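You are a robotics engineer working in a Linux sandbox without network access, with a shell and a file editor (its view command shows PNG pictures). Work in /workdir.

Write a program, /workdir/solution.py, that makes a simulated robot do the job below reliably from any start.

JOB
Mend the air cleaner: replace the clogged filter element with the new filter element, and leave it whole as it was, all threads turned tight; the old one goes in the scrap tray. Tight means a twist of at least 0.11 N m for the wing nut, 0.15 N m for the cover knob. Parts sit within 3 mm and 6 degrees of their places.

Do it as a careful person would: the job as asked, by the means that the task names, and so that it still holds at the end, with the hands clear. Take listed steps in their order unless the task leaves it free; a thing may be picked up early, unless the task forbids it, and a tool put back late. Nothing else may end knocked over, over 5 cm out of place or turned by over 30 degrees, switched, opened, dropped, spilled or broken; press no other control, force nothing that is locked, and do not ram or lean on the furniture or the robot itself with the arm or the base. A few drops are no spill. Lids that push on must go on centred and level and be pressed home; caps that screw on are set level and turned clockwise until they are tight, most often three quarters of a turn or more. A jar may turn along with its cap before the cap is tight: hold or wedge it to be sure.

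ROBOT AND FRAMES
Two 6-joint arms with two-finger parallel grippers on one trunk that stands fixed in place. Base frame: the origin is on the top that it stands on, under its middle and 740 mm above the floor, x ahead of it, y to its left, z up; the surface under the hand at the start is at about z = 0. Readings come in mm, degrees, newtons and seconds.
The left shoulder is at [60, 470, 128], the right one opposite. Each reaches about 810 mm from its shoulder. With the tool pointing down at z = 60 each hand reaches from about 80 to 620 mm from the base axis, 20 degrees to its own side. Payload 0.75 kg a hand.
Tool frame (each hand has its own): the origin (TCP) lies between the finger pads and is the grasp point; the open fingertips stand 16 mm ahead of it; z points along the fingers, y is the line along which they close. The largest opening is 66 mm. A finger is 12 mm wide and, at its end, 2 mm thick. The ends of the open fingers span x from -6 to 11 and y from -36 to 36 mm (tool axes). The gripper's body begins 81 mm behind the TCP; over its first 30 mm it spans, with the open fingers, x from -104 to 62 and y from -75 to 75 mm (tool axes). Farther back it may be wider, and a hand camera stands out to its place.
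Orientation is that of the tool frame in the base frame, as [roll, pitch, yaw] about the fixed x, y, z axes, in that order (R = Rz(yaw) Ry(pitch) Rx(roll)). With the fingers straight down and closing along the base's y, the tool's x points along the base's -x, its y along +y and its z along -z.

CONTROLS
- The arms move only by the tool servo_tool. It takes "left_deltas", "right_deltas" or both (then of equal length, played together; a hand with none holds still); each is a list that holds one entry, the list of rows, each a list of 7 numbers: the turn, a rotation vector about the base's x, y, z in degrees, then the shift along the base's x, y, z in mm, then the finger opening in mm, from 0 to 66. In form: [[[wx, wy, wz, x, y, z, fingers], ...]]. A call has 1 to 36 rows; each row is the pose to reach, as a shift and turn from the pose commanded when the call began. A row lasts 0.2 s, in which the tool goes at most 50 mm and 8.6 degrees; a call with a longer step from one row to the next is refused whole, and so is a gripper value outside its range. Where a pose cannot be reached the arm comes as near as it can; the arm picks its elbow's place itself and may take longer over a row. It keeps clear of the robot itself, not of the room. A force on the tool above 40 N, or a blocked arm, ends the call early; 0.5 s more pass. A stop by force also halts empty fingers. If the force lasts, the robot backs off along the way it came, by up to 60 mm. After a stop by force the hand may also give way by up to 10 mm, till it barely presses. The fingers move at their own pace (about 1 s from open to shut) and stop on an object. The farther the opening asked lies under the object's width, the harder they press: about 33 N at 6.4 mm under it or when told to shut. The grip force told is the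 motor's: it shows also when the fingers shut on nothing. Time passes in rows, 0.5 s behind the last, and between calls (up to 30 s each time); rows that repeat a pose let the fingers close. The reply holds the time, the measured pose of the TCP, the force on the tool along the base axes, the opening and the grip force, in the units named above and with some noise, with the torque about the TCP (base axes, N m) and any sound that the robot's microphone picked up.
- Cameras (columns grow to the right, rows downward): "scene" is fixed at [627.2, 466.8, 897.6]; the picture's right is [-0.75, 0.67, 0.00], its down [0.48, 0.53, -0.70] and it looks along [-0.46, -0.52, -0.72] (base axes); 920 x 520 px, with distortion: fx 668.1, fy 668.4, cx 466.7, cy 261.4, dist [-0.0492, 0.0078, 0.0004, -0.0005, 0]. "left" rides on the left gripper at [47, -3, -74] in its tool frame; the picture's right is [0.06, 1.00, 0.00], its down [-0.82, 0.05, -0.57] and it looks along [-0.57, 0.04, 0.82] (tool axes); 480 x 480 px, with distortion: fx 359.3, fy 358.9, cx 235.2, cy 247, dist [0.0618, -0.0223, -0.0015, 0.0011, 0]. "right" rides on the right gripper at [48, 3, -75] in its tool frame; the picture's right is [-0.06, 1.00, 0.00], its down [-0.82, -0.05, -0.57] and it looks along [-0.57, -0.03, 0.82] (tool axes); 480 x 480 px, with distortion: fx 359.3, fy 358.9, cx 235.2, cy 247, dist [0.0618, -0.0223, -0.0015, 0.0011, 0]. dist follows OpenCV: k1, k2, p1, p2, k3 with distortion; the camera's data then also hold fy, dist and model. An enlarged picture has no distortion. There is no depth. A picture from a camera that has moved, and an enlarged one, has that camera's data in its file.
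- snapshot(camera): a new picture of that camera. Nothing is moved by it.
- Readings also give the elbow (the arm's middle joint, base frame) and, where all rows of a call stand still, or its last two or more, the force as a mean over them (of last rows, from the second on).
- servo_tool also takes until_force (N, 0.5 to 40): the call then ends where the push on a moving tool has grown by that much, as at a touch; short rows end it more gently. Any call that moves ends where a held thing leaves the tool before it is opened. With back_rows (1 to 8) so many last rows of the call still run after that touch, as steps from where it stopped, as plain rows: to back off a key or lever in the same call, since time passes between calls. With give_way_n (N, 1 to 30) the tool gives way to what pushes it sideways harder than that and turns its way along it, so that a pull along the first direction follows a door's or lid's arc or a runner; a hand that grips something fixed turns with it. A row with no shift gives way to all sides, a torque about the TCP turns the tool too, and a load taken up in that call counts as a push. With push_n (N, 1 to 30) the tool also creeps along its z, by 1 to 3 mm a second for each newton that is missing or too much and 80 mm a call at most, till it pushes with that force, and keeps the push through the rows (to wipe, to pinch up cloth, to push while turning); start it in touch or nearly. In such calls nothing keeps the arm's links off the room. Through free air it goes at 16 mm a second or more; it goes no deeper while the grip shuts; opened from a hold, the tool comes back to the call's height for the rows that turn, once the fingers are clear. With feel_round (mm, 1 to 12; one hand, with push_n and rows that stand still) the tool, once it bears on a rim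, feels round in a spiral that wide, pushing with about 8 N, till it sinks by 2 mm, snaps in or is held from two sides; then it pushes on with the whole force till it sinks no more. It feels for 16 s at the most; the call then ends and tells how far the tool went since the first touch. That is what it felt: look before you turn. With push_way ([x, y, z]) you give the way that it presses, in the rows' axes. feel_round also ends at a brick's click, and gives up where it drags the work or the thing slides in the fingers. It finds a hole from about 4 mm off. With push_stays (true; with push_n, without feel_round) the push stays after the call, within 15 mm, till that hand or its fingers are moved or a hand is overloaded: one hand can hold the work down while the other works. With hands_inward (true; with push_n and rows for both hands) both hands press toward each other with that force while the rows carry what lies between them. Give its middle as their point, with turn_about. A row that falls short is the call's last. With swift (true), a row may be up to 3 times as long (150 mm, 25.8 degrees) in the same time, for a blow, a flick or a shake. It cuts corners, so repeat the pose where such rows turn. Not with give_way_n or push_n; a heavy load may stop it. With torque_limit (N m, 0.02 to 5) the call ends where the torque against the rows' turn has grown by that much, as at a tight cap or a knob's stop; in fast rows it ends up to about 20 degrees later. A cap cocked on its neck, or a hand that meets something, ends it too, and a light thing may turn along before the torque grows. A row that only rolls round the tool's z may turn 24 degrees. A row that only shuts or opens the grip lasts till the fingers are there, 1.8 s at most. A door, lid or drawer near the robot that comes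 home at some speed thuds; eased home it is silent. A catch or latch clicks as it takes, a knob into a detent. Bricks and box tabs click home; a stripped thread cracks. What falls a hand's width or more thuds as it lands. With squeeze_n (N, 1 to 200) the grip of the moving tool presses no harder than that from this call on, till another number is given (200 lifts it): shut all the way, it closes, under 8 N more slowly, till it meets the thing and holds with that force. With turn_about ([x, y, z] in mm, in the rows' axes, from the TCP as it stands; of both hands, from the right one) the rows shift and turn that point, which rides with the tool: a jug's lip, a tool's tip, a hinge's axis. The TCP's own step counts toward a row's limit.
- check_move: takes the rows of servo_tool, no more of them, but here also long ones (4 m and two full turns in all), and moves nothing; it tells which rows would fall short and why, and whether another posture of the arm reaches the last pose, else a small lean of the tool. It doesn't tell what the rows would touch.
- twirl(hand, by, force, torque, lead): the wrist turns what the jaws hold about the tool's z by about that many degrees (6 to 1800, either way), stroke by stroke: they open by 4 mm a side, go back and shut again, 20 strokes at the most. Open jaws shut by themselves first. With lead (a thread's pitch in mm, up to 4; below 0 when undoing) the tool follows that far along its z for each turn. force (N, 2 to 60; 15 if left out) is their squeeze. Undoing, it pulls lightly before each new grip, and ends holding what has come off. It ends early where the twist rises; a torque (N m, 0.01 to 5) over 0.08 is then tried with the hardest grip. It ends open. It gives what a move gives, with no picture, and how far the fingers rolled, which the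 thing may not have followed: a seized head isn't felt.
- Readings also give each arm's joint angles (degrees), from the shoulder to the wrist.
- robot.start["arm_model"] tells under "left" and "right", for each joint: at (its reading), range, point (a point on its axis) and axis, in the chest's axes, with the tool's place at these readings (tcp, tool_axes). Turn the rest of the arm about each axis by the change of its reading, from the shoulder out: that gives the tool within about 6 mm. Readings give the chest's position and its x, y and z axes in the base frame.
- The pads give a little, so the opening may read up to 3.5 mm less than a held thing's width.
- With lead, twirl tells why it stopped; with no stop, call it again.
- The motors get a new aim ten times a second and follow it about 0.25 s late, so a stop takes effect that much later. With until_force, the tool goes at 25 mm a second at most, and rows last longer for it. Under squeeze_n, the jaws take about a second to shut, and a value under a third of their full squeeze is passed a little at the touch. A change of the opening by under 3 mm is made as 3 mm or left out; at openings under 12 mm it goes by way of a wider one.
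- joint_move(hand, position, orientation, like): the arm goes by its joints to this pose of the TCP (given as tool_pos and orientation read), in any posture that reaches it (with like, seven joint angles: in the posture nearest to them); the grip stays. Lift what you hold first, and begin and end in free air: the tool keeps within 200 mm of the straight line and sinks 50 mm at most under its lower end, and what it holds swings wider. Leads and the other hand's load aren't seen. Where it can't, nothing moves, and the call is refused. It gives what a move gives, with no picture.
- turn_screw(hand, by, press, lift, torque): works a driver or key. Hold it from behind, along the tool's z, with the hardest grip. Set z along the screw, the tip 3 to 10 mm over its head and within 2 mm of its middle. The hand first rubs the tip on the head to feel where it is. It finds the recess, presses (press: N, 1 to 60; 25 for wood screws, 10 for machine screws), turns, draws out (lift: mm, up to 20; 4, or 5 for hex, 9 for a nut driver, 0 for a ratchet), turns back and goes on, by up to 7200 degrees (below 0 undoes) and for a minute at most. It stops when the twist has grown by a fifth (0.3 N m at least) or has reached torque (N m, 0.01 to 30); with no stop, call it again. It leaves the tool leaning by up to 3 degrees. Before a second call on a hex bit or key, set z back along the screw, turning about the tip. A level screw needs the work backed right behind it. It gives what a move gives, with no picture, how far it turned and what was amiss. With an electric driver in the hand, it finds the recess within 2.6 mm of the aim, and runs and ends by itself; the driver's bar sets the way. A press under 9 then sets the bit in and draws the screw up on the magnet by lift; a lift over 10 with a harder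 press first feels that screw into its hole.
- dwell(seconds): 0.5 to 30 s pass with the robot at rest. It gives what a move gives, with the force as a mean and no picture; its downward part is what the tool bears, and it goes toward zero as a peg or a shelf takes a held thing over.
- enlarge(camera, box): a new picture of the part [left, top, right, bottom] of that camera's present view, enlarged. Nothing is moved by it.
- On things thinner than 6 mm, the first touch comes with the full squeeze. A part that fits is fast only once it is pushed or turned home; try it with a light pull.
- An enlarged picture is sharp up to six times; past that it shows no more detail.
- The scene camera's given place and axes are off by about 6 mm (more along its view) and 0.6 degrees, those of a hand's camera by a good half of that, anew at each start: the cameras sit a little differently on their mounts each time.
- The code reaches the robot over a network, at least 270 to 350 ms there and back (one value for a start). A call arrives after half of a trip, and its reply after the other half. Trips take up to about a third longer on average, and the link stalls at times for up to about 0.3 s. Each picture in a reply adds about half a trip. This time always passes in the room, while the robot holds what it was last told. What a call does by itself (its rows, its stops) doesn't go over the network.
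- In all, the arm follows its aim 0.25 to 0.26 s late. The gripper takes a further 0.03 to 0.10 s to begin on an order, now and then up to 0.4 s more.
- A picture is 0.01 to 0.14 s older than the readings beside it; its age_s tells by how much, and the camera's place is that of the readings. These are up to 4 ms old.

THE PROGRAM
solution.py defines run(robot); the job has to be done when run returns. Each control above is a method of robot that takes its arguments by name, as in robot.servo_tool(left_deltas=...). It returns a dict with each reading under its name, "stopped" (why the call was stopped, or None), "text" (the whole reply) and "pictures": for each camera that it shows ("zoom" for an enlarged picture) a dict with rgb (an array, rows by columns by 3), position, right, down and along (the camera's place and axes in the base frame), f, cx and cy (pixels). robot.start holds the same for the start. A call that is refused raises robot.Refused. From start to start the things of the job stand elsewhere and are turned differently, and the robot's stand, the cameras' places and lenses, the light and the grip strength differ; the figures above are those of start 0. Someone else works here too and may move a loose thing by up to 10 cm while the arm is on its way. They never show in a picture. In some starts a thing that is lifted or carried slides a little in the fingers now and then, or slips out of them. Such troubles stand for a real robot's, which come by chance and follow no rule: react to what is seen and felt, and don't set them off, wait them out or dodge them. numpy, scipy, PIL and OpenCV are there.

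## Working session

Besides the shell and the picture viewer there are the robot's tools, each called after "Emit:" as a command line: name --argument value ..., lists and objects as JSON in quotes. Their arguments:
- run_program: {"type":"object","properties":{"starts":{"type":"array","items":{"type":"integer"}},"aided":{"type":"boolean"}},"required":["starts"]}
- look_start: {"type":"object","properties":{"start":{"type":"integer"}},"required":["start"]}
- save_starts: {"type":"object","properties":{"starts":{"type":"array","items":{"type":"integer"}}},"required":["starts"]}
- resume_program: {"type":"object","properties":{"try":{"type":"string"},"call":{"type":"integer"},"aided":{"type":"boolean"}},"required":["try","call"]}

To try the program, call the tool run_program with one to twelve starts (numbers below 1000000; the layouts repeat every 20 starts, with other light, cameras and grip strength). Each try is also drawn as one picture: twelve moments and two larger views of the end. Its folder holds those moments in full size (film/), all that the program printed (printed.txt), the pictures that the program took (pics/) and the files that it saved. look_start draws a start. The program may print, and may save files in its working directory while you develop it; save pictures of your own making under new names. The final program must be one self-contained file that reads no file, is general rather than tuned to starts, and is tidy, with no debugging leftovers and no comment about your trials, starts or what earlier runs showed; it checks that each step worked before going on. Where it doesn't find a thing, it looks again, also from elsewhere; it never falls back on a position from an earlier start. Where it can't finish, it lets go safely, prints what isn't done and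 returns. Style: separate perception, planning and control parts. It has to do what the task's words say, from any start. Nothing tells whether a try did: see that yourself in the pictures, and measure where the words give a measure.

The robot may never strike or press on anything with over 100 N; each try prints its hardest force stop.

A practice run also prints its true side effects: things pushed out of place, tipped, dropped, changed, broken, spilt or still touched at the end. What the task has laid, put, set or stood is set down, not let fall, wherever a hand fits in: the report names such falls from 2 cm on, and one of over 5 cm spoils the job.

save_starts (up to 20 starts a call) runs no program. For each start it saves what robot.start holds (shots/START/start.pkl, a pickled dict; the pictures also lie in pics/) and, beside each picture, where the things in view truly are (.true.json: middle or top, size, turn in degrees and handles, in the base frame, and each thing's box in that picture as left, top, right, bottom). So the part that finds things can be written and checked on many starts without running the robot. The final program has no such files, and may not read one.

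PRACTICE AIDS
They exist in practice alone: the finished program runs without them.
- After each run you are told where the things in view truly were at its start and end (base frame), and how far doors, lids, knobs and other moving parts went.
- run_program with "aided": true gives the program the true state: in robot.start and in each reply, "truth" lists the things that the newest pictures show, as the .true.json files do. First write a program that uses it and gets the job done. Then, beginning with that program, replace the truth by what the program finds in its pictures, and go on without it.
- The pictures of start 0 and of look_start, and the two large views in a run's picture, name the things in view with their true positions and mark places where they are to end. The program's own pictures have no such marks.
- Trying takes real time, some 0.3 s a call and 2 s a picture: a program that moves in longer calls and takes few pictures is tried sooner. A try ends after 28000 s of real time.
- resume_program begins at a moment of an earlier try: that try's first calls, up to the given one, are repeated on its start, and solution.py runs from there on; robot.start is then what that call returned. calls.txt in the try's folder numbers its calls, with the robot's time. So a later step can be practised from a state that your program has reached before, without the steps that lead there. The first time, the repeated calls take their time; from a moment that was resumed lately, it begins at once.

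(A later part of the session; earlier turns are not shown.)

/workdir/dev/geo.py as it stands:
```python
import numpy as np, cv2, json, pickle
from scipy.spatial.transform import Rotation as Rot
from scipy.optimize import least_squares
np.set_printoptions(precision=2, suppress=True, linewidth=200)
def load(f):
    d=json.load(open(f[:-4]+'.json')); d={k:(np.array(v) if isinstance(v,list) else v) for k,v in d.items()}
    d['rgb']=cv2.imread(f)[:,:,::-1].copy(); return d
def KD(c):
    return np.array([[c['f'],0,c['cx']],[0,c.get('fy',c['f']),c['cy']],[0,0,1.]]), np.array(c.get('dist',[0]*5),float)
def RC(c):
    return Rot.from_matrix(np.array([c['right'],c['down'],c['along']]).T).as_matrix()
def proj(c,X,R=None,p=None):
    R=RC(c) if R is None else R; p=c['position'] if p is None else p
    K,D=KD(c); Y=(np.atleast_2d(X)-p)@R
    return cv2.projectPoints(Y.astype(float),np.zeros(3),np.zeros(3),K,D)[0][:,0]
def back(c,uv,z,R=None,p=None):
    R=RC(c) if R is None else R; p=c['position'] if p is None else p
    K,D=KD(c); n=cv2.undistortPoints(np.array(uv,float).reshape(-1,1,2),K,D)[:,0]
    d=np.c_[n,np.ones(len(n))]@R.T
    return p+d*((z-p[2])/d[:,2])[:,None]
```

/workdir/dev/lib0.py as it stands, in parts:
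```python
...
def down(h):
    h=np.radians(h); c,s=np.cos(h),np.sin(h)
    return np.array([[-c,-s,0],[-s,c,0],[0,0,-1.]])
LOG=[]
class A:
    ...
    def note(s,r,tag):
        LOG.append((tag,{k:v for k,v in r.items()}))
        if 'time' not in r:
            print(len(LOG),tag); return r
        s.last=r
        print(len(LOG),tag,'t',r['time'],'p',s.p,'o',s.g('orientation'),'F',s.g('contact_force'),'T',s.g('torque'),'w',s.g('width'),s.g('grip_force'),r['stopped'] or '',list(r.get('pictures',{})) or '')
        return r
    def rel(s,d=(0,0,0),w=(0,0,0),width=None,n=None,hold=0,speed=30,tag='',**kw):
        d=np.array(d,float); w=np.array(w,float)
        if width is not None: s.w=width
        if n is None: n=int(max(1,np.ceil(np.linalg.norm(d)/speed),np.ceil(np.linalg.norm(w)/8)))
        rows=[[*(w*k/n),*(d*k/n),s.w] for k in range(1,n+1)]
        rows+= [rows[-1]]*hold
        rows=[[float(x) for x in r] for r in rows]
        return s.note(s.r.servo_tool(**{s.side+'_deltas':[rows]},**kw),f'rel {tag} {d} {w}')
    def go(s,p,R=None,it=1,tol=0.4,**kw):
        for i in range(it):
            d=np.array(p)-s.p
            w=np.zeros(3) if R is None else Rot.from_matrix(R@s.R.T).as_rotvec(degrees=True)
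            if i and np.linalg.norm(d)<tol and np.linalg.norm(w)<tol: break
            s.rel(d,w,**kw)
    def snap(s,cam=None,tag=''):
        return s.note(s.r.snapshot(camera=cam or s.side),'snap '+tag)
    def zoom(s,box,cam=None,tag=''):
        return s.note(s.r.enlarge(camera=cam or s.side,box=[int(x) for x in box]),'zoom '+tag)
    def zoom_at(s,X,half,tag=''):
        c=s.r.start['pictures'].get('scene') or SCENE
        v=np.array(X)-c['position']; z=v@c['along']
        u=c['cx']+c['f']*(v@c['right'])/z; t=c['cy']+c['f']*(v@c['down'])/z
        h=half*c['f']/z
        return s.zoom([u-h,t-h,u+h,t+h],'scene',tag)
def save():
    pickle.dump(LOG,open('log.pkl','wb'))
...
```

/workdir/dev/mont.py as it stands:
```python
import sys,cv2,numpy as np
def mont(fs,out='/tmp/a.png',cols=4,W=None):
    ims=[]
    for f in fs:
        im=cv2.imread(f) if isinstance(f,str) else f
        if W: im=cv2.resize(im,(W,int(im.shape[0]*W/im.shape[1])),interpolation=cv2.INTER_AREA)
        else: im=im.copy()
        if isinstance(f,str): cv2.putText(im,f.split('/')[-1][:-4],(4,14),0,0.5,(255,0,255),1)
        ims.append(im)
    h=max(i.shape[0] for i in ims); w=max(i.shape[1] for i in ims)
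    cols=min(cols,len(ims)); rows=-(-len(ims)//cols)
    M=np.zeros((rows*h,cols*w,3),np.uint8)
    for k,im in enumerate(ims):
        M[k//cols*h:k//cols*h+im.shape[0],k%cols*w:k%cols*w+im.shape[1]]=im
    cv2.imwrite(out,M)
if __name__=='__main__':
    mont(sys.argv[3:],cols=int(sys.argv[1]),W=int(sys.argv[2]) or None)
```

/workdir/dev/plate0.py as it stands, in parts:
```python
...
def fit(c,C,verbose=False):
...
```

```bash
cd /workdir; cat > dev/kin.py <<'EOF'
from geo import *
IDX=[0,1,3,4,5,6]
class Kin:
    def __init__(s,start,side):
        m=start['arm_model'][side]; s.at=np.array(m['at'])[IDX]; s.pt=np.array(m['point'])[IDX]+[0,0,128]; s.ax=np.array(m['axis'])[IDX]
        s.ax/=np.linalg.norm(s.ax,axis=1)[:,None]
        s.p=np.array(m['tcp'])+[0,0,128]; s.R=Rot.from_matrix(np.array(m['tool_axes']).T).as_matrix()
    def fk(s,q):
        R=np.eye(3);t=np.zeros(3);A=[];P=[]
        for a,p,d in zip(s.ax,s.pt,np.radians(q-s.at)):
            A.append(R@a);P.append(R@p+t)
            Q=Rot.from_rotvec(a*d).as_matrix(); t=t+R@(p-Q@p); R=R@Q
        p=R@s.p+t; A=np.array(A);P=np.array(P)
        J=np.r_[np.cross(A,p-P).T*np.pi/180,A.T]
        return p,R@s.R,J
    def ik(s,p,R,q):
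        for _ in range(20):
            p1,R1,J=s.fk(q); q=q+np.linalg.solve(J,np.r_[p-p1,Rot.from_matrix(R@R1.T).as_rotvec(degrees=True)])
        return q
EOF
cat > /tmp/t.py <<'EOF'
import sys; sys.path.insert(0,'dev')
from kin import *
import re
st=pickle.load(open('shots/4/start.pkl','rb')); K=Kin(st,'left')
L=pickle.load(open('runs/004_start4/log.pkl','rb'))
p=np.array(st['left_tool_pos']);R=Rot.from_euler('xyz',st['left_orientation'],degrees=True).as_matrix()
for i,(tag,r) in enumerate(L):
    if i==0 or not tag.startswith('rel'): continue
    v=np.array([float(x) for x in re.findall(r'-?\d+\.?\d*',tag)])
    p=p+v[:3];R=Rot.from_rotvec(v[3:],degrees=True).as_matrix()@R
    q=np.array(r['left_joint angles'])[IDX]; pf,Rf,J=K.fk(q)
    pm=np.array(r['left_tool_pos']);Rm=Rot.from_euler('xyz',r['left_orientation'],degrees=True).as_matrix()
    e=np.r_[p-pm,Rot.from_matrix(R@Rm.T).as_rotvec(degrees=True)]
    tau=J[:3].T@np.array(r['left_contact_force'])*180/np.pi/1000+J[3:].T@np.array(r['left_torque'])
    print(i+1,v[:3],'err',e[:3],'dq',np.linalg.solve(J,e),'tau',tau,'fk',np.round(np.linalg.norm(pf-pm),1))
EOF
python3 /tmp/t.py | sed 's/  */ /g'
```

```text
3 [-90.5 9.8 -63.1] err [-0.8 0.1 2.4] dq [ 0.63 -1.01 0.8 -1. -1.2 0.24] tau [-0.19 -0.39 -3.63 -0.12 -2.21 0.04] fk 0.4
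4 [-0.8 0.1 2.4] err [-0.5 0.3 2.3] dq [ 0.74 -1.08 0.93 -1.29 -1.34 0.45] tau [-0.1 -0.11 -3.18 0.02 -2.06 -0.03] fk 0.2
6 [ 0.3 -29.8 -40.1] err [ 0.5 -4.9 -6.3] dq [ 0.68 0.83 0.1 -1.1 -1.16 0.61] tau [-0.39 -1.65 -1.63 -0.12 -0.09 -0.03] fk 0.6
7 [ 1. -5.2 -8.6] err [ 0.8 -7.1 -1.6] dq [ 0.64 0.92 -0.94 -0.93 -0.67 0.56] tau [-0.08 0.96 3.42 -0.13 1.97 0. ] fk 0.6
8 [ 0.3 -2.2 4.7] err [ 0.9 -5.7 -1.2] dq [ 0.6 0.57 -0.55 -1. -0.84 0.41] tau [0.41 0.93 3.28 0.1 1.73 0. ] fk 0.4
10 [ 0.1 -58.6 -29.6] err [ 0.2 -7.1 -0.6] dq [ 0.68 0.57 -0.78 -1.11 -1.02 0.5 ] tau [ 0.25 1.36 3.49 0.01 2.12 -0.03] fk 0.6
11 [-0.7 -1.4 0.6] err [ 0.5 -6.6 0. ] dq [ 0.62 0.41 -0.64 -1.1 -1.09 0.55] tau [0.08 0.83 3.28 0.12 2.46 0.01] fk 0.3
12 [0.3 0.5 0.6] err [ 1.7 -5.4 0.4] dq [ 0.35 0.26 -0.48 -0.91 -1.05 0.47] tau [-0.31 1.03 3. -0.03 2.11 -0.02] fk 0.5
14 [-33.8 61.82 30.4 ] err [0.2 1.22 2.5 ] dq [ 0.21 -0.55 0.27 -0.56 -0.15 0.62] tau [-0.16 -0.22 -3.32 -0.03 -2.58 -0.03] fk 0.4
15 [-1.5 6.62 2.1 ] err [1.2 2.14 2. ] dq [ 0.02 -0.76 0.63 -0.5 -0.43 0.32] tau [-0.04 0.18 -3.36 -0.12 -2.79 0.02] fk 0.3
16 [ 1. 0.92 -0.5 ] err [1. 0.76 2.9 ] dq [ 0.06 -0.88 0.61 -0.46 -0.83 0.27] tau [-0.01 -0.08 -3.39 -0.07 -2.35 0.03] fk 0.6
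18 [69.8 -1.38 0.9 ] err [ 1.4 -3.92 -1.3 ] dq [ 0.47 -0.07 0.32 -0.91 -1.57 0.15] tau [ 0.08 0.82 3.3 -0.15 1.85 0.01] fk 0.5
19 [ 0.4 -4.68 -4.2 ] err [ 2.3 -4.3 -3. ] dq [ 0.48 -0.14 0.77 -1.17 -2.24 0.48] tau [-0.43 -0.08 1.91 -0.14 1.73 0. ] fk 0.2
20 [ 0.9 -0.38 -1.7 ] err [ 1.3 -1.58 -4.1 ] dq [ 0.48 -0.27 1.16 -1.19 -1.87 0.69] tau [ 0.15 -1.24 -1.87 0.16 -0.55 -0.01] fk 0.2
22 [ 24.62 -22.9 -1.1 ] err [ 1.92 -3.88 0.3 ] dq [ 0.18 -0.54 0.75 -0.46 -2.17 0.13] tau [ 0.08 1.14 3.48 -0.01 2.18 0. ] fk 0.6
23 [ 0.62 -2.3 4.4 ] err [ 1.34 -3.28 1.1 ] dq [ 0.21 -0.72 0.87 -0.45 -2.11 0.07] tau [-0.41 1.25 3.68 -0.12 2.2 -0.04] fk 0.8
24 [-0.58 0.6 0.8 ] err [ 0.86 -2.98 1.4 ] dq [ 0.25 -0.89 1.08 -0.46 -2.25 0.01] tau [0.23 0.89 2.67 0.1 1.54 0. ] fk 0.7
26 [-121.72 0.3 0.3 ] err [-0.56 -0.38 5. ] dq [ 0.13 -0.3 -0.53 -0.1 0.37 0.1 ] tau [ 0.29 -0.39 -3.65 0.01 -2.42 -0.01] fk 0.3
27 [-1.42 2.6 3.6 ] err [0.52 0.22 4. ] dq [-0.14 -0.6 0.08 0.14 -0.27 0.04] tau [ 0.18 -0.39 -3.64 0.03 -2.39 -0. ] fk 0.5
28 [ 1.08 0.6 -1. ] err [0.6 0.02 4.5 ] dq [-0.21 -0.58 -0.05 0.28 -0.18 -0.14] tau [ 0.21 -0.06 -3.6 0.03 -2.53 -0.01] fk 0.4
30 [ -9.3 -35.2 0.5] err [-0.4 -4.38 -0.4 ] dq [-0.07 0.96 -1.35 0.41 0.43 0.02] tau [-0.17 1.35 3.88 -0.01 2.29 -0.06] fk 0.6
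31 [-1. -4.4 -4.9] err [-1. -3.88 -0.4 ] dq [-0.22 0.96 -1.39 0.9 0.61 -0.41] tau [-0.14 1.3 3.89 -0.12 2.32 -0.01] fk 0.7
32 [-0.6 0.5 0. ] err [ 1.7 -3.48 -0.5 ] dq [-0.35 0.83 -1.16 0.41 0.37 -0.34] tau [-0.15 1.18 3.75 -0.2 2.28 0.05] fk 0.5
34 [ 72.7 120.4 -40.1] err [ 0.9 -0.08 -0.6 ] dq [ 0.46 -0.63 0.86 -1.07 -1.37 0.65] tau [-0.13 0.02 -2.65 -0.03 -1.9 0.01] fk 0.5
35 [-0.8 3.4 -0.1] err [-0.7 -1.78 -0.3 ] dq [ 0.96 -0.57 0.74 -1.35 -1.5 1.25] tau [-0.03 -0.41 -3.36 0.07 -1.83 -0.01] fk 0.4
36 [-1.6 -1.7 0.3] err [ 0. -3.28 0.1 ] dq [ 1.03 -0.38 0.44 -1.51 -1.53 1.45] tau [-0.28 0.22 -1.31 -0.1 -0.8 0.01] fk 0.3
38 [ 0.7 -61.5 40.4] err [-0.2 -4.48 -0.2 ] dq [ 0.75 0.26 -0.3 -1.11 -0.79 0.7 ] tau [-0.07 0.9 3.35 0.07 1.84 -0.02] fk 0.8
39 [-0.2 -1.2 -0.3] err [-0.7 -4.58 -0.2 ] dq [ 0.6 0.41 -0.52 -0.65 -0.49 0.32] tau [-0.14 1.01 3.65 -0.14 1.93 -0.03] fk 0.2
40 [-0.5 -0.1 0. ] err [ 1.4 -3.38 -0.4 ] dq [ 0.44 0.16 -0.15 -0.99 -0.83 0.56] tau [ 0.19 1.15 3.77 -0. 2. 0.04] fk 0.7
42 [1. 0. 0.] err [ 0.7 -3.88 -1. ] dq [ 0.55 0.22 -0.11 -0.99 -0.93 0.57] tau [-0.15 1.13 3.67 -0.15 1.92 0.02] fk 0.4
43 [1. 0. 0.] err [ 1.6 -3.78 -1.1 ] dq [ 0.43 0.25 -0.14 -0.99 -0.93 0.45] tau [-0.23 0.72 3.08 -0.22 1.73 0.02] fk 0.5
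44 [1. 0. 0.] err [ 1.7 -3.78 -1. ] dq [ 0.46 0.23 -0.13 -1.08 -0.96 0.58] tau [-0.02 1.24 3.72 -0.11 1.91 0.02] fk 0.3
45 [1. 0. 0.] err [ 1.8 -3.78 -0.6 ] dq [ 0.43 0.17 -0.12 -1.05 -1. 0.55] tau [0.36 0.39 2.61 0.09 1.66 0.01] fk 0.5
46 [-1. 0. 0.] err [ 0.8 -3.68 -0.7 ] dq [ 0.58 0.16 -0.09 -1.08 -0.93 0.7 ] tau [ 0.05 0.46 2.86 -0.05 1.78 -0. ] fk 0.5
47 [-1. 0. 0.] err [-0.2 -3.48 -0.8 ] dq [ 0.7 0.06 0.06 -1.08 -0.99 0.82] tau [-0.1 0. 1.67 -0.13 1.17 -0.03] fk 0.5
48 [-1. 0. 0.] err [-0.2 -2.88 -0.9 ] dq [ 0.67 -0.05 0.23 -1.08 -1.04 0.8 ] tau [-0.19 0.11 0.98 -0.2 0.67 -0.02] fk 0.2
49 [-1. 0. 0.] err [-0.6 -2.48 -1. ] dq [ 0.71 -0.15 0.38 -1.09 -1.09 0.73] tau [-0.09 -0.39 0.35 -0.1 0.44 -0. ] fk 0.2
50 [-1. 0. 0.] err [-0.7 -2.28 -0.9 ] dq [ 0.72 -0.19 0.42 -1.09 -1.09 0.74] tau [-0.49 -0.49 0.63 -0.32 0.76 -0.01] fk 0.3
51 [-1. 0. 0.] err [-0.7 -2.08 -0.7 ] dq [ 0.71 -0.23 0.44 -1.09 -1.06 0.73] tau [-0.15 -0.49 -1.41 -0.12 -0.7 -0.03] fk 0.6
52 [0. 1. 0.] err [-0.7 -1.18 -0.6 ] dq [ 0.67 -0.39 0.65 -1.09 -1.1 0.7 ] tau [-0.19 -1.03 -2.57 -0.12 -1.22 -0.01] fk 0.4
53 [0. 1. 0.] err [-0.4 -0.78 0.1 ] dq [ 0.59 -0.59 0.78 -1.03 -1.23 0.61] tau [ 0.31 -1.07 -2.81 0.09 -1.32 -0.02] fk 0.7
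54 [0. 1. 0.] err [-0.3 -0.68 2.2 ] dq [ 0.57 -0.84 0.71 -1.03 -1.23 0.6 ] tau [-0.02 -0.96 -3.54 -0.07 -1.91 0. ] fk 0.7
55 [0. 1. 0.] err [-0.2 0.02 2.4 ] dq [ 0.53 -0.97 0.85 -1.03 -1.24 0.56] tau [-0.26 -0.55 -3.28 -0.14 -1.97 0.03] fk 0.5
56 [ 0. -1. 0.] err [-0.2 -1.08 2.4 ] dq [ 0.58 -0.76 0.57 -1.03 -1.16 0.6 ] tau [-0.45 0.66 -0.35 -0.3 -0.66 -0.03] fk 0.5
57 [ 0. -1. 0.] err [-0.1 -2.08 2.3 ] dq [ 0.6 -0.57 0.32 -1.03 -1.11 0.63] tau [ 0.32 0.7 0.41 0.13 -0. 0. ] fk 0.3
58 [ 0. -1. 0.] err [-0.2 -2.98 2.2 ] dq [ 0.65 -0.4 0.11 -1.03 -1.07 0.68] tau [-0.27 0.27 0.79 -0.17 0.46 0. ] fk 0.4
59 [ 0. -1. 0.] err [-0.1 -3.88 2.1 ] dq [ 0.68 -0.23 -0.11 -1.03 -1.02 0.7 ] tau [-0.41 0.78 1.18 -0.24 0.49 -0.04] fk 0.4
60 [ 0. -1. 0.] err [-0.3 -4.58 1.2 ] dq [ 0.76 0.04 -0.29 -1.09 -0.91 0.79] tau [ 0.05 1.17 3.09 -0.04 1.52 -0. ] fk 0.2
61 [ 0. -1. 0.] err [-0.2 -4.68 0. ] dq [ 0.73 0.22 -0.32 -1.06 -0.85 0.76] tau [-0.23 1.2 3.45 -0.17 1.73 -0.01] fk 0.2
62 [0. 0. 1.] err [-0.1 -4.28 0.4 ] dq [ 0.72 0.22 -0.38 -1.09 -0.69 0.74] tau [ 0.04 0.78 3.21 -0.05 1.77 -0.02] fk 0.6
63 [0. 0. 1.] err [ 0.4 -4.08 -0.9 ] dq [ 0.64 0.22 -0.14 -1.09 -0.93 0.66] tau [ 0.15 0.95 3.19 0.03 1.68 -0.01] fk 0.3
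64 [0. 0. 1.] err [ 0.4 -3.58 -0.5 ] dq [ 0.62 0.12 -0.08 -1.09 -0.89 0.64] tau [ 0.35 0.78 3.43 0.12 1.94 -0. ] fk 0.8
65 [0. 0. 1.] err [ 0.6 -4.28 0.2 ] dq [ 0.64 0.11 -0.2 -1.13 -0.98 0.65] tau [ 0.02 1.05 2.95 -0.04 1.43 -0. ] fk 0.5
66 [ 0. 0. -1.] err [ 0.6 -4.18 -1. ] dq [ 0.64 0.1 0.04 -1.13 -1.21 0.65] tau [ 0.04 0.89 2.75 -0.03 1.47 -0. ] fk 0.7
67 [ 0. 0. -1.] err [ 0.6 -3.98 -2.1 ] dq [ 0.64 0.13 0.21 -1.16 -1.31 0.65] tau [ 0.09 0.73 2.23 0.02 1.36 -0.01] fk 0.5
68 [ 0. 0. -1.] err [ 0.5 -3.78 -3.2 ] dq [ 0.6 0.12 0.44 -1.06 -1.5 0.61] tau [-0.04 -0.06 1.29 -0.1 1.24 -0.03] fk 0.5
69 [ 0. 0. -1.] err [ 0.2 -2.98 -4.1 ] dq [ 0.64 0.09 0.66 -1.12 -1.5 0.65] tau [-0.29 -0.39 0.74 -0.15 0.98 -0.02] fk 0.3
70 [ 0. 0. -1.] err [ 0.1 -2.28 -4.9 ] dq [ 0.61 0.11 0.79 -1.09 -1.42 0.61] tau [-0.04 -0.77 -0.74 -0.1 0.1 -0.05] fk 0.3
71 [ 0. 0. -1.] err [ 0.1 -2.28 -5.7 ] dq [ 0.61 0.11 0.93 -1.09 -1.57 0.61] tau [-0.32 -1.3 -0.67 -0.21 0.44 -0.03] fk 0.4
72 [0. 0. 0.] err [ 0.3 -2.18 -5.4 ] dq [ 0.62 0.08 0.91 -1.18 -1.56 0.64] tau [-0.33 -0.87 -0.2 -0.24 0.56 0. ] fk 0.8
74 [0. 0. 0.] err [ 0.3 -1.88 -3. ] dq [ 0.52 0.06 0.49 -0.99 -1.05 0.54] tau [-0.09 -0.49 0.98 0.03 0.82 0.01] fk 0.2
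76 [0. 0. 0.] err [ 0.6 -2.08 -2.9 ] dq [ 0.53 0.09 0.43 -1.09 -1.05 0.55] tau [-0.1 -0.28 0.3 -0.12 0.28 0.02] fk 0.4
78 [0. 0. 0.] err [ 0.7 -1.48 -2.7 ] dq [ 0.51 0.05 0.45 -1.12 -0.93 0.53] tau [-0.43 -1.22 -1.65 -0.16 -0.35 -0.04] fk 0.2
```

```bash
cd /workdir; cat > /tmp/t.py <<'EOF'
import sys; sys.path.insert(0,'dev')
from plate0 import *
from mont import mont
L=pickle.load(open('runs/004_start4/log.pkl','rb')); C=np.array([180,20,0.])
ims=[]
def stad(a,r,z,n=100):
    t=np.linspace(0,2*np.pi,n); return np.c_[r*np.cos(t),r*np.sin(t)+a*np.sign(np.sin(t)),np.full(n,z)]
for tag,r in L:
    if tag.startswith('snap'):
        c=r['pictures']['left']; R,p,n,e,tg=fit(c,C)
        S=3; im=cv2.resize(c['rgb'][:,:,::-1],None,fx=S,fy=S,interpolation=cv2.INTER_CUBIC)
        for X in (stad(0,18,132),stad(21,38,78),stad(9,27,110)):
            for u in proj(c,C+X,R,p): cv2.circle(im,tuple(np.round((u+.5)*S-.5).astype(int)),1,(255,255,0),-1)
        for u in proj(c,C+np.array([[x,y,14] for x in(-48,48) for y in (-83,83)]),R,p): cv2.circle(im,tuple(np.round((u+.5)*S-.5).astype(int)),2,(0,0,255),-1)
        u=(proj(c,C+[0,0,100],R,p)[0]*S).astype(int); y=max(0,u[1]-300); ims.append(im[y:y+560,u[0]-280:u[0]+280])
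mont([ims[i] for i in (0,1,2,3,4,8)],cols=3)
EOF
python3 /tmp/t.py
```

```text
(no output)
```

View /tmp/a.png

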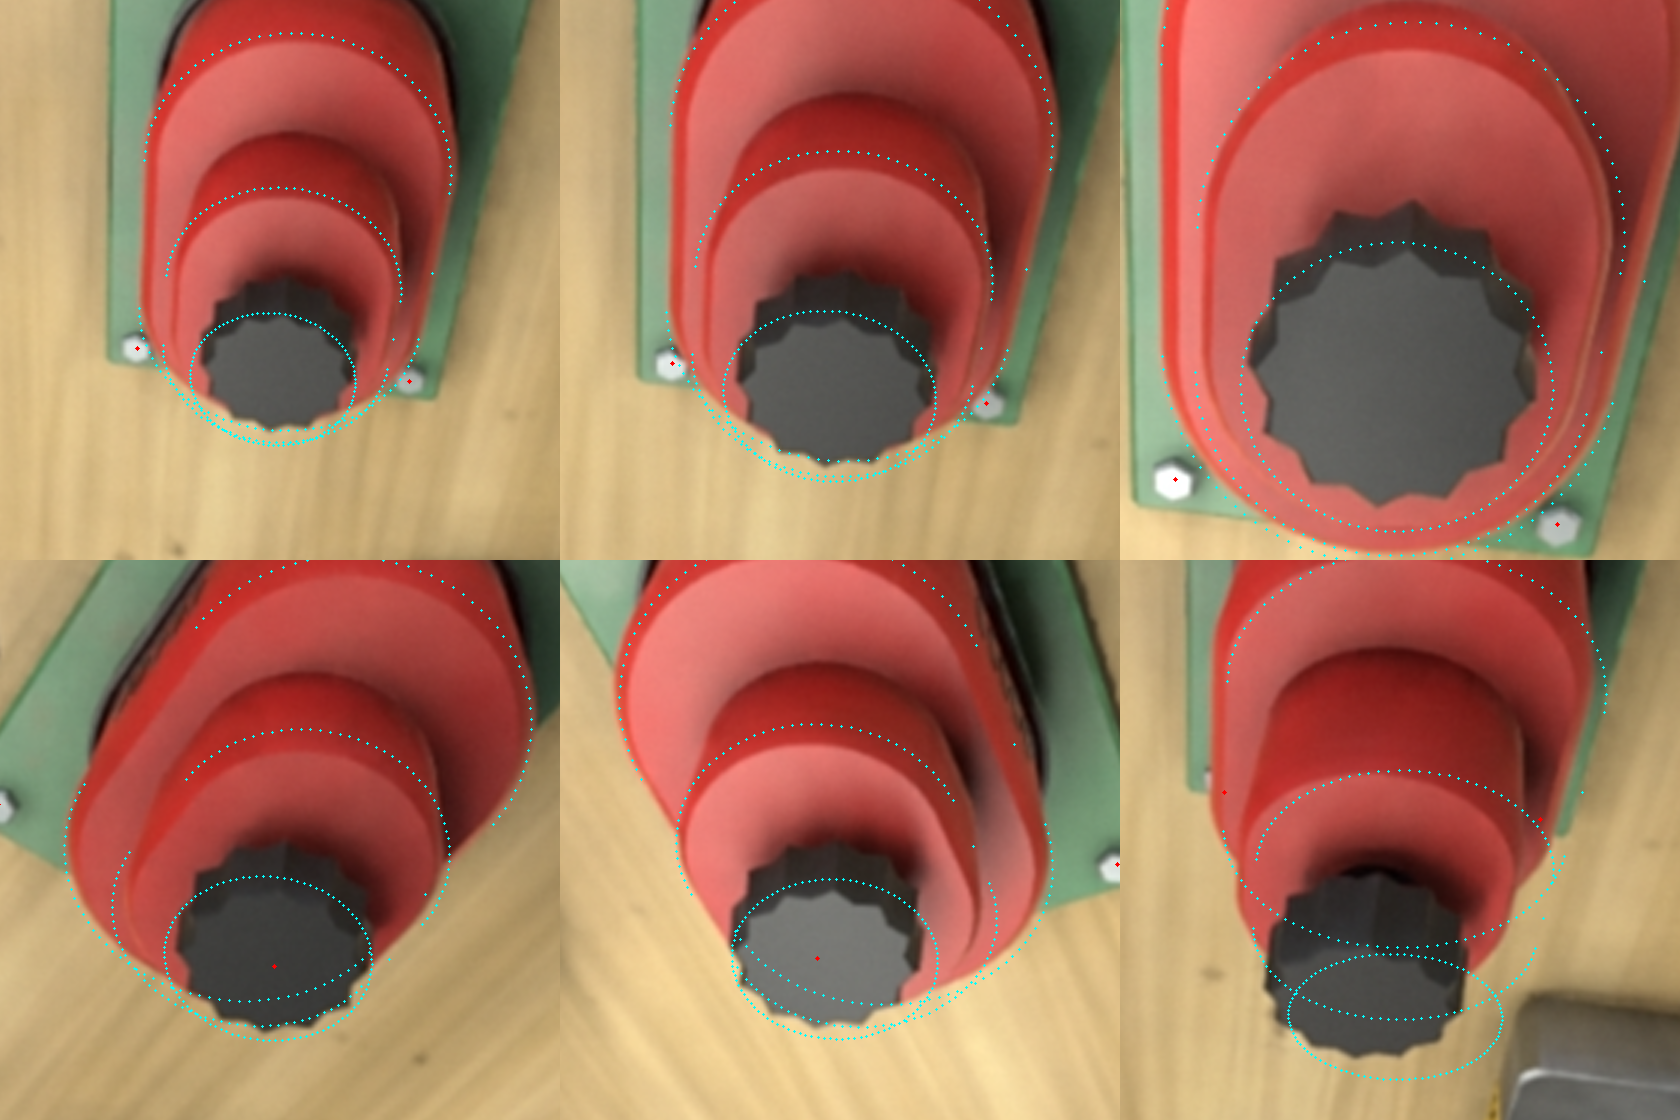

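```bash
cd /workdir; cat >> dev/lib0.py <<'EOF'
IDX=[0,1,3,4,5,6]
def jac(robot,side,r):
    m=robot.start['arm_model'][side] if 'arm_model' in robot.start else MODEL[side]
    at=np.array(m['at'])[IDX]; pt=np.array(m['point'])[IDX]; ax=np.array(m['axis'])[IDX]; q=np.array(r[side+'_joint angles'])[IDX]
    R=np.eye(3);t=np.zeros(3);A_=[];P=[]
    for a,p,d in zip(ax,pt,np.radians(q-at)):
        A_.append(R@a);P.append(R@p+t)
        Q=Rot.from_rotvec(a*d).as_matrix(); t=t+R@(p-Q@p); R=R@Q
    p=R@np.array(m['tcp'])+t; A_=np.array(A_);P=np.array(P)
    return np.r_[A_.T,np.cross(A_,p-P).T*np.pi/180]
def dith(a,d=(0,0,0),w=(0,0,0),amp=(0.35,1.1,-1.4,0.5,0.8,0.4),n=10,rep=1,lo=0.3,tag=''):
    J=jac(a.r,a.side,a.last); v=J@np.array(amp); b=np.r_[w,d].astype(float)
    rows=[]
    for k in range(n): rows+=[b+v*(-1)**k*(1-(1-lo)*k/(n-1))]*rep
    rows+=[b]
    return a.note(a.r.servo_tool(**{a.side+'_deltas':[[[float(x) for x in r]+[a.w] for r in rows]]}),f'dith {tag} {np.array(d)} {np.array(w)}')
def pitched(h,t):
    R=down(h); return Rot.from_rotvec(-R[:,1]*t,degrees=True).as_matrix()@R
EOF
cat > dev/e2.py <<'EOF'
C=np.array([180,20,0.]); ER=Rot.from_rotvec([1.3,2.7,3.1],degrees=True).as_matrix(); EP=np.array([-0.5,6.5,1.7])
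def tgo(a,p,h=-90,**kw): a.go(np.array(p)-EP,ER.T@down(h),**kw)
def run(robot):
    try:
        a=A(robot,'left'); b=A(robot,'right')
        b.go([300,-330,280],down(60))
        tgo(a,C+[0,0,190],it=2)
        b.go([200,-200,130],pitched(95,45),it=2); b.snap()
        for amp,n,rep in [((0.35,1.1,-1.4,0.5,0.8,0.4),10,1),((0.35,1.1,-1.4,0.5,0.8,0.4),8,2),((0.5,1.6,-2,0.8,1.2,0.6),14,1)]:
            dith(a,amp=amp,n=n,rep=rep,tag='---'); p0=a.p
            for d in [(0,0,0),(1,0,0),(0,1,0),(0,0,1),(-1,-1,-1),(0,20,0),(0,-20,0),(0,0,20),(0,0,-20)]:
                dith(a,d,amp=amp,n=n,rep=rep); p0=p0+d; print('      err',a.p-p0)
            a.note(robot.dwell(seconds=5),'dwell'); print('      err',a.p-p0)
        tgo(a,C+[0,0,165],it=2); a.snap()
        tgo(a,C+[0,0,134],it=3); a.snap(); b.zoom([160,170,320,330])
        print(LOG[-1][1]['truth'])
    finally: save()
EOF
cat dev/lib0.py dev/e2.py > solution.py
```

```text
(no output)
```

Emit:
run_program --starts '[4]' --aided true

```text
start 4: the program ran to its end; ended at 148 s after 47 calls; force stops 0; side effects: none; picture: runs/005_start4/film.png
truly, at the start (base frame, mm): new filter element middle [121.0, 232.0, 23.0], turned 24.0 degrees; air cleaner cover middle [180.0, 20.0, 68.0], turned -90.0 degrees; cover knob middle [180.0, 20.0, 121.0], turned -90.0 degrees; scrap top [300.0, -250.0, 4.0], turned -90.0 degrees; scrap tray middle [300.0, -250.0, 15.0], turned -90.0 degrees; leaflet middle [571.0, -17.0, 133.0], turned -96.0 degrees
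truly, at the end (base frame, mm): new filter element middle [121.0, 232.0, 23.0], turned 24.0 degrees; air cleaner cover middle [180.0, 20.0, 68.0], turned -90.0 degrees; cover knob middle [180.0, 20.0, 121.0], turned -90.0 degrees; scrap top [300.0, -250.0, 4.0], turned -90.0 degrees; scrap tray middle [300.0, -250.0, 15.0], turned -90.0 degrees; leaflet middle [571.0, -17.0, 133.0], turned -96.0 degrees
 119.3 p [181.1  12.7 181.7] o [177.3   0.6  86.5] F [-0.3  1.3 -1.6] T [-0.11 -0.03 -0.01] w 66.0 0.1  
      err [-0.6 -0.5  2.5]
35 dith  [ 0 20  0] [0 0 0] t 123.2 p [181.4  33.  179.8] o [177.5   0.4  86.3] F [ 0.3  0.6 -2.2] T [-0.12 -0.07 -0.01] w 66.0 0.1  
      err [-0.3 -0.2  0.6]
36 dith  [  0 -20   0] [0 0 0] t 127.0 p [180.9  13.2 181.3] o [177.4   0.8  86.7] F [-0.1 -1.7  0.4] T [ 0.02 -0.02  0.04] w 66.0 0.1  
      err [-0.8 -0.   2.1]
37 dith  [ 0  0 20] [0 0 0] t 130.9 p [181.   12.5 199.8] o [177.5   0.6  86.7] F [ 0.5  1.6 -1.9] T [0.03 0.02 0.  ] w 66.0 0.1  
      err [-0.7 -0.7  0.6]
38 dith  [  0   0 -20] [0 0 0] t 134.7 p [181.6  12.6 178.4] o [177.5   0.4  86.7] F [ 1.3 -7.9  1.7] T [0.18 0.   0.  ] w 66.0 0.2  
      err [-0.1 -0.6 -0.8]
39 dwell t 140.6 p [181.4  12.7 178.9] o [177.5   0.5  86.7] F [ 1.4 -5.2  0.7] T [ 0.14 -0.03 -0.02] w 66.0 0.2  
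      err [-0.3 -0.5 -0.3]
40 rel  [ -0.9   0.8 -15.6] [-0.74 -0.19  0.17] t 141.6 p [181.6  13.2 161.3] o [177.4   0.6  86.7] F [  5.3 -15.4   2.5] T [0.23 0.12 0.  ] w 66.0 0.1  
41 rel  [-1.1  0.3  2. ] [-0.63 -0.1   0.17] t 142.6 p [181.2  13.3 161.8] o [177.3   1.   86.8] F [  4.2 -15.    2.3] T [ 0.22 -0.04 -0.03] w 66.0 0.0  
42 snap 
43 rel  [ -0.7   0.2 -29.5] [-0.23 -0.02  0.07] t 144.2 p [178.2  15.5 133. ] o [177.2   1.6  86.7] F [  3.5 -15.    0.6] T [ 0.23 -0.01 -0.07] w 66.0 0.1  
44 rel  [ 2.3 -2.  -0.7] [0.38 0.04 0.17] t 145.3 p [178.3  15.1 133.5] o [177.2   1.7  86.9] F [-1.1  6.6 -4.3] T [-0.25 -0.1   0.  ] w 66.0 0.1  
45 rel  [ 2.2 -1.6 -1.2] [ 0.48  0.04 -0.03] t 146.4 p [180.5  13.8 138.2] o [177.2   1.8  86.9] F [-3.2 11.8 -2.9] T [-0.27  0.   -0.01] w 66.0 0.0  
46 snap 
47 zoom 
[{'name': 'new filter element', 'centre': [121.0, 232.0, 23.0], 'size': [83.0, 45.0, 46.0], 'yaw': 24.0, 'tilt': 0, 'foot_top_z': [0.0, 46.0]}, {'name': 'air cleaner cover', 'centre': [180.0, 20.0, 68.0], 'size': [118.0, 76.0, 84.0], 'yaw': -90.0, 'tilt': 0, 'foot_top_z': [26.0, 110.0]}, {'name': 'cover knob', 'centre': [180.0, 20.0, 121.0], 'size': [36.0, 36.0, 22.0], 'yaw': -90.0, 'tilt': 0, 'foot_top_z': [110.0, 132.0]}, {'name': 'scrap', 'top': [300.0, -250.0, 4.0], 'size': [154.0, 114.0], 'yaw': -90.0}, {'name': 'scrap tray', 'centre': [300.0, -250.0, 15.0], 'size': [160.0, 120.0, 30.0], 'yaw': -90.0, 'tilt': 0, 'foot_top_z': [0.0, 30.0]}, {'name': 'leaflet', 'centre': [571.0, -17.0, 133.0], 'size': [420.0, 193.0, 265.0], 'yaw': -96.0, 'tilt': 0, 'foot_top_z': [0.0, 265.0]}]
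```

```bash
cd /workdir; d=$(ls -d runs/* | tail -1); echo $d; grep -E "err|---" $d/printed.txt | cut -c1-60 | sed 's/  */ /g' | paste -sd' ' | sed 's/[0-9]* dith/\n/g'; python3 dev/mont.py 4 0 $(ls $d/pics/*.png | tail -4)
```

```text
runs/005_start4

 --- [0 0 0] [0 0 0] t 14.0 p [181.3 13.8 182.1] o [1  err [-0.2 -1.7 -1.5]  err [-0.6 -0.6 -2.3]  err [-0.3 -1.4 -3. ]  err [-0.5 -0.9 -4.1]  err [ 0. -0.6 -1.1]  err [ 0.2 -1.3 -5.3]  err [-0.1 -0.3 0.2]  err [-0.2 -1.5 -0.3]  err [-0.3 -0.6 -1.7]  err [-0.2 -0.8 -1.2] 
 --- [0 0 0] [0 0 0] t 52.0 p [181.5 12.5 182.3] o [  err [-0.7 0.4 -1.1]  err [ 0.6 0.8 -2.7]  err [ 0.2 1.1 -1.2]  err [-0.1 1. -2.7]  err [-0.1 0.3 -4.2]  err [ 0. 0.6 -0.8]  err [ 0. -0.2 -2.9]  err [-0.7 -0.4 -1.3]  err [ 0.8 0.2 -1.4]  err [ 0.6 0.4 -1.3] 
 --- [0 0 0] [0 0 0] t 100.1 p [181.7 13.2 179.2] o   err [-0.5 -0.3 0.3]  err [-0.4 -0.1 0.3]  err [-0.8 0.2 -0.8]  err [-0.5 -0.3 0. ]  err [-0.6 -0.5 2.5]  err [-0.3 -0.2 0.6]  err [-0.8 -0. 2.1]  err [-0.7 -0.7 0.6]  err [-0.1 -0.6 -0.8]  err [-0.3 -0.5 -0.3]
```

View /tmp/a.png

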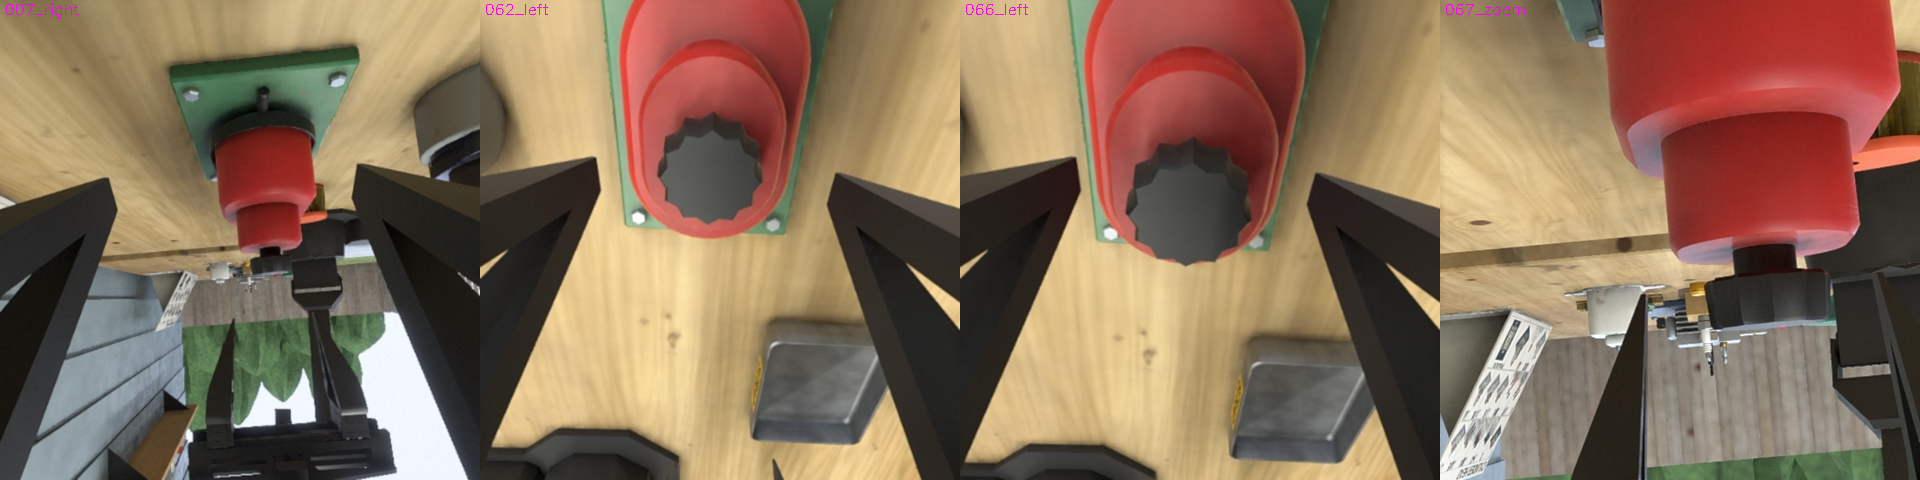

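```bash
cd /workdir; python3 - <<'EOF'
import pickle
st=pickle.load(open('shots/4/start.pkl','rb'))
c={k:(v.tolist() if hasattr(v,'tolist') else v) for k,v in st['pictures']['scene'].items() if k!='rgb'}
open('dev/s4.py','w').write(f"MODEL={st['arm_model']!r}\nSCENE={{k:np.array(v) for k,v in {c!r}.items()}}\n"+'''
C=np.array([180,20,0.]); ER=Rot.from_rotvec([1.3,2.7,3.1],degrees=True).as_matrix(); EP=np.array([2.5,6.5,1.7])
AMP=(0.5,1.6,-2,0.8,1.2,0.6)
def tgo(a,p,h=-90,**kw): a.go(np.array(p)-EP,ER.T@down(h),**kw)
def fine(a,p,h=-90,it=2):
    for i in range(it):
        d=np.array(p)-EP-a.p; w=Rot.from_matrix(ER.T@down(h)@a.R.T).as_rotvec(degrees=True)
        if i==0: dith(a,amp=AMP,n=10); d=np.array(p)-EP-a.p; w=Rot.from_matrix(ER.T@down(h)@a.R.T).as_rotvec(degrees=True)
        else: dith(a,d,w,amp=AMP,n=10)
def tr(*names):
    for t in LOG[-1][1].get('truth',[]):
        if not names or any(n in t['name'] for n in names): print('   TRUE',t['name'],t.get('centre'),t['size'],t['yaw'],t.get('tilt'),t.get('foot_top_z'))
def txt(r): print('   TXT',[l for l in r['text'].split('\\n') if not l.startswith(('left_','right_','chest','time'))])
def both(robot):
    r=robot.dwell(seconds=0.5); LOG.append(('dwell',r)); a=A.__new__(A); b=A.__new__(A)
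    for x,s in ((a,'left'),(b,'right')): x.r=robot; x.side=s; x.last=r; x.w=r[s+'_width'] if r[s+'_grip_force']<2 else 0
    return a,b
''')
s=open('dev/lib0.py').read().replace("s.r.start['pictures'].get('scene') or SCENE","s.r.start.get('pictures',{}).get('scene') or SCENE")
open('dev/lib0.py','w').write(s)
EOF
cat > dev/e.py <<'EOF'
def run(robot):
    try:
        a,b=both(robot)
        fine(a,C+[0,0,134]); a.rel(width=46); a.snap(); b.zoom([220,220,320,320])
        for k in range(6):
            r=a.note(robot.twirl(hand='left',by=-360,force=20,lead=-1.5),'twirl'); txt(r)
            b.zoom([220,220,320,320]); tr('knob')
            if r['left_grip_force']>3: break
        a.snap()
    finally: save()
EOF
cat dev/lib0.py dev/s4.py dev/e.py > solution.py
```

```text
(no output)
```

Emit:
resume_program --try "runs/005_start4" --call 47 --aided true

```text
start 4: the program ran to its end; ended at 254 s after 11 calls; force stops 0; side effects: ac knob is still touched; picture: runs/006_start4/film.png
truly, at the start (base frame, mm): new filter element middle [121.0, 232.0, 23.0], turned 24.0 degrees; air cleaner cover middle [180.0, 20.0, 68.0], turned -90.0 degrees; cover knob middle [180.0, 20.0, 121.0], turned -90.0 degrees; scrap top [300.0, -250.0, 4.0], turned -90.0 degrees; scrap tray middle [300.0, -250.0, 15.0], turned -90.0 degrees; leaflet middle [571.0, -17.0, 133.0], turned -96.0 degrees
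truly, at the end (base frame, mm): new filter element middle [121.0, 232.0, 23.0], turned 24.0 degrees; air cleaner cover middle [180.0, 19.0, 68.0], turned -92.0 degrees; cover knob middle [180.0, 20.0, 122.0], turned -83.0 degrees; scrap top [300.0, -250.0, 4.0], turned -90.0 degrees; scrap tray middle [300.0, -250.0, 15.0], turned -90.0 degrees; leaflet middle [571.0, -17.0, 133.0], turned -96.0 degrees
2 dith  [0 0 0] [0 0 0] t 151.8 p [182.9  11.2 136.2] o [177.    1.4  86.9] F [-0.7  3.7 -2. ] T [-0.25  0.    0.01] w 66.0 0.0  
3 dith  [-5.4  2.3 -3.9] [ 0.19  0.26 -0.04] t 154.9 p [178.   14.1 129.8] o [177.5   0.8  86.9] F [ 2.6 -6.4 -0.8] T [0.08 0.02 0.  ] w 66.0 0.2  
4 rel  [0. 0. 0.] [0. 0. 0.] t 156.2 p [178.   14.1 129.9] o [177.5   0.8  86.9] F [ 2.7 -6.4  0.3] T [0.12 0.   0.01] w 46.0 0.1  
5 snap 
6 zoom 
7 twirl t 218.5 p [179.4   9.5 123.8] o [-178.4   -1.7  -81.1] F [-1.2  3.5 -1.2] T [-0.21  0.03 -0.01] w 65.9 0.0  
   TXT ['fingers rolled: -351.0', 'strokes: 4']
8 zoom 
   TRUE cover knob [180.0, 20.0, 122.0] [36.0, 36.0, 22.0] -102.0 0 [111.0, 133.0]
9 twirl t 253.2 p [175.1   9.2 130. ] o [-179.7    1.1 -148.8] F [-1.2  1.2 -0.3] T [-0.26 -0.13 -0.01] w 32.3 18.2 the grip shut on nothing 
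   TXT ['fingers rolled: 0.0', 'strokes: 0', 'stopped: the grip shut on nothing']
10 zoom 
   TRUE cover knob [180.0, 20.0, 122.0] [36.0, 36.0, 22.0] -83.0 0 [111.0, 133.0]
11 snap
```

```bash
cd /workdir; d=$(ls -d runs/* | tail -1); echo $d; cut -c1-400 $d/printed.txt | sed 's/  */ /g'; python3 dev/mont.py 4 400 $(ls $d/pics/*.png | tail -8)
```

```text
runs/006_start4
2 dith [0 0 0] [0 0 0] t 151.8 p [182.9 11.2 136.2] o [177. 1.4 86.9] F [-0.7 3.7 -2. ] T [-0.25 0. 0.01] w 66.0 0.0 
3 dith [-5.4 2.3 -3.9] [ 0.19 0.26 -0.04] t 154.9 p [178. 14.1 129.8] o [177.5 0.8 86.9] F [ 2.6 -6.4 -0.8] T [0.08 0.02 0. ] w 66.0 0.2 
4 rel [0. 0. 0.] [0. 0. 0.] t 156.2 p [178. 14.1 129.9] o [177.5 0.8 86.9] F [ 2.7 -6.4 0.3] T [0.12 0. 0.01] w 46.0 0.1 
5 snap 
6 zoom 
7 twirl t 218.5 p [179.4 9.5 123.8] o [-178.4 -1.7 -81.1] F [-1.2 3.5 -1.2] T [-0.21 0.03 -0.01] w 65.9 0.0 
 TXT ['fingers rolled: -351.0', 'strokes: 4']
8 zoom 
 TRUE cover knob [180.0, 20.0, 122.0] [36.0, 36.0, 22.0] -102.0 0 [111.0, 133.0]
9 twirl t 253.2 p [175.1 9.2 130. ] o [-179.7 1.1 -148.8] F [-1.2 1.2 -0.3] T [-0.26 -0.13 -0.01] w 32.3 18.2 the grip shut on nothing 
 TXT ['fingers rolled: 0.0', 'strokes: 0', 'stopped: the grip shut on nothing']
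10 zoom 
 TRUE cover knob [180.0, 20.0, 122.0] [36.0, 36.0, 22.0] -83.0 0 [111.0, 133.0]
11 snap 
```

View /tmp/a.png

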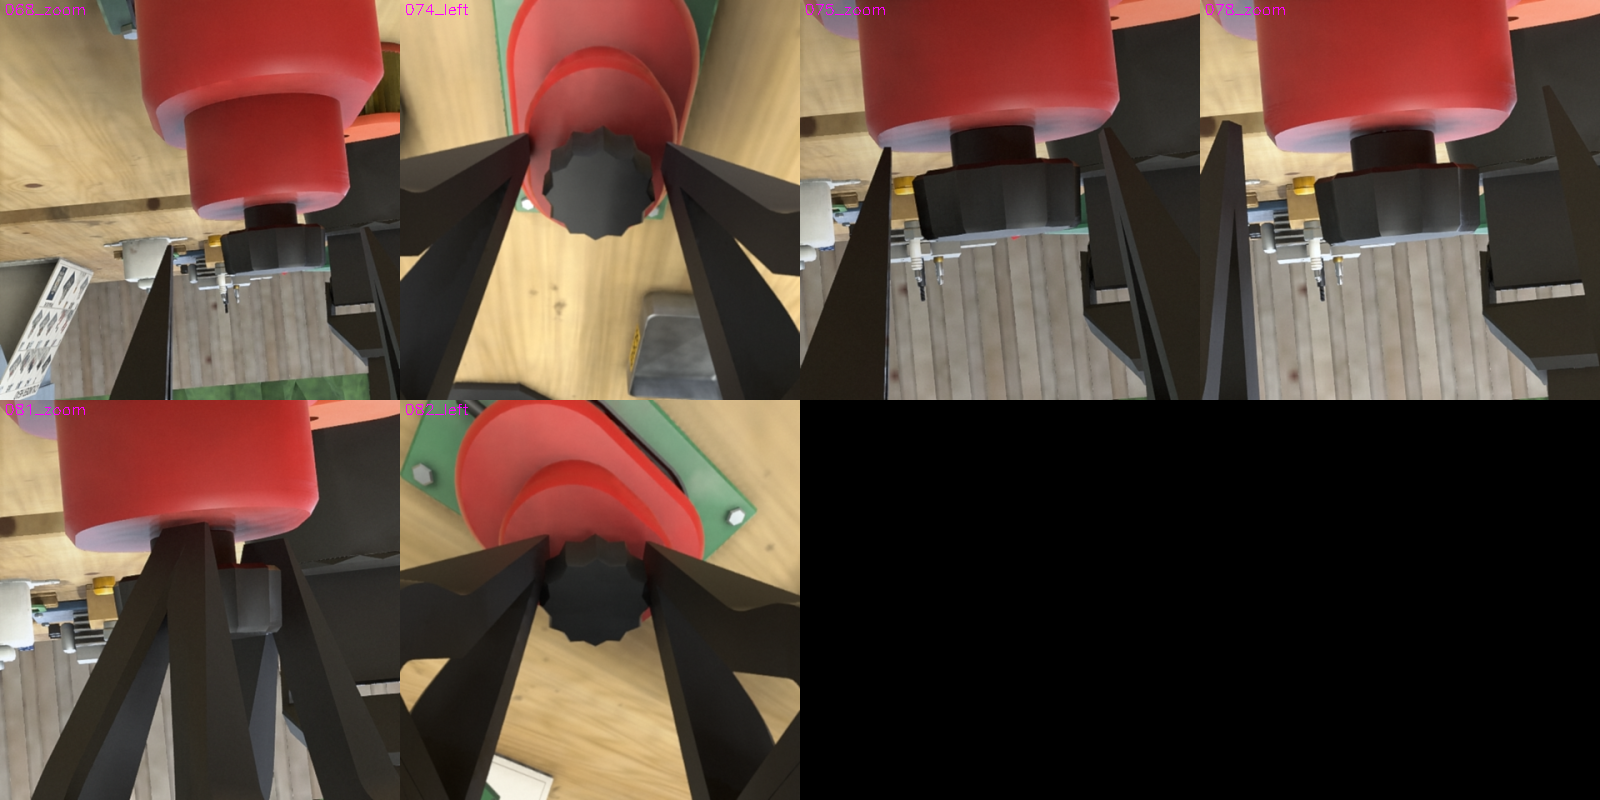

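```bash
cd /workdir; cat >> dev/s4.py <<'EOF'
def rows(a,L,tag='rows',**kw):
    a.w=L[-1][6]
    return a.note(a.r.servo_tool(**{a.side+'_deltas':[[[float(x) for x in r] for r in L]]},**kw),tag)
def roll(a,ang,w=None,dz=0,step=22,pre=None,post=None,**kw):
    z=a.R[:,2]; n=int(np.ceil(abs(ang)/step)); w=a.w if w is None else w
    L=[[0]*6+[w]] if w!=a.w else []
    L+=[[*(z*ang*k/n),0,0,dz*k/n,w] for k in range(1,n+1)]
    if post is not None: L.append(L[-1][:6]+[post])
    return rows(a,L,f'roll {ang}',**kw)
EOF
cat > dev/e.py <<'EOF'
def run(robot):
    try:
        a,b=both(robot)
        fine(a,C+[0,0,137]); a.rel(width=46)
        roll(a,30); 
        for k in range(10):
            roll(a,-150,w=0,dz=0.5); z0=a.p[2]
            a.rel([0,0,8],hold=1); dz=a.p[2]-z0
            b.zoom([220,220,320,320]); tr('knob')
            if dz>4: break
            a.rel([0,0,-8])
            roll(a,150,w=46)
        a.snap()
    finally: save()
EOF
cat dev/lib0.py dev/s4.py dev/e.py > solution.py
```

```text
(no output)
```

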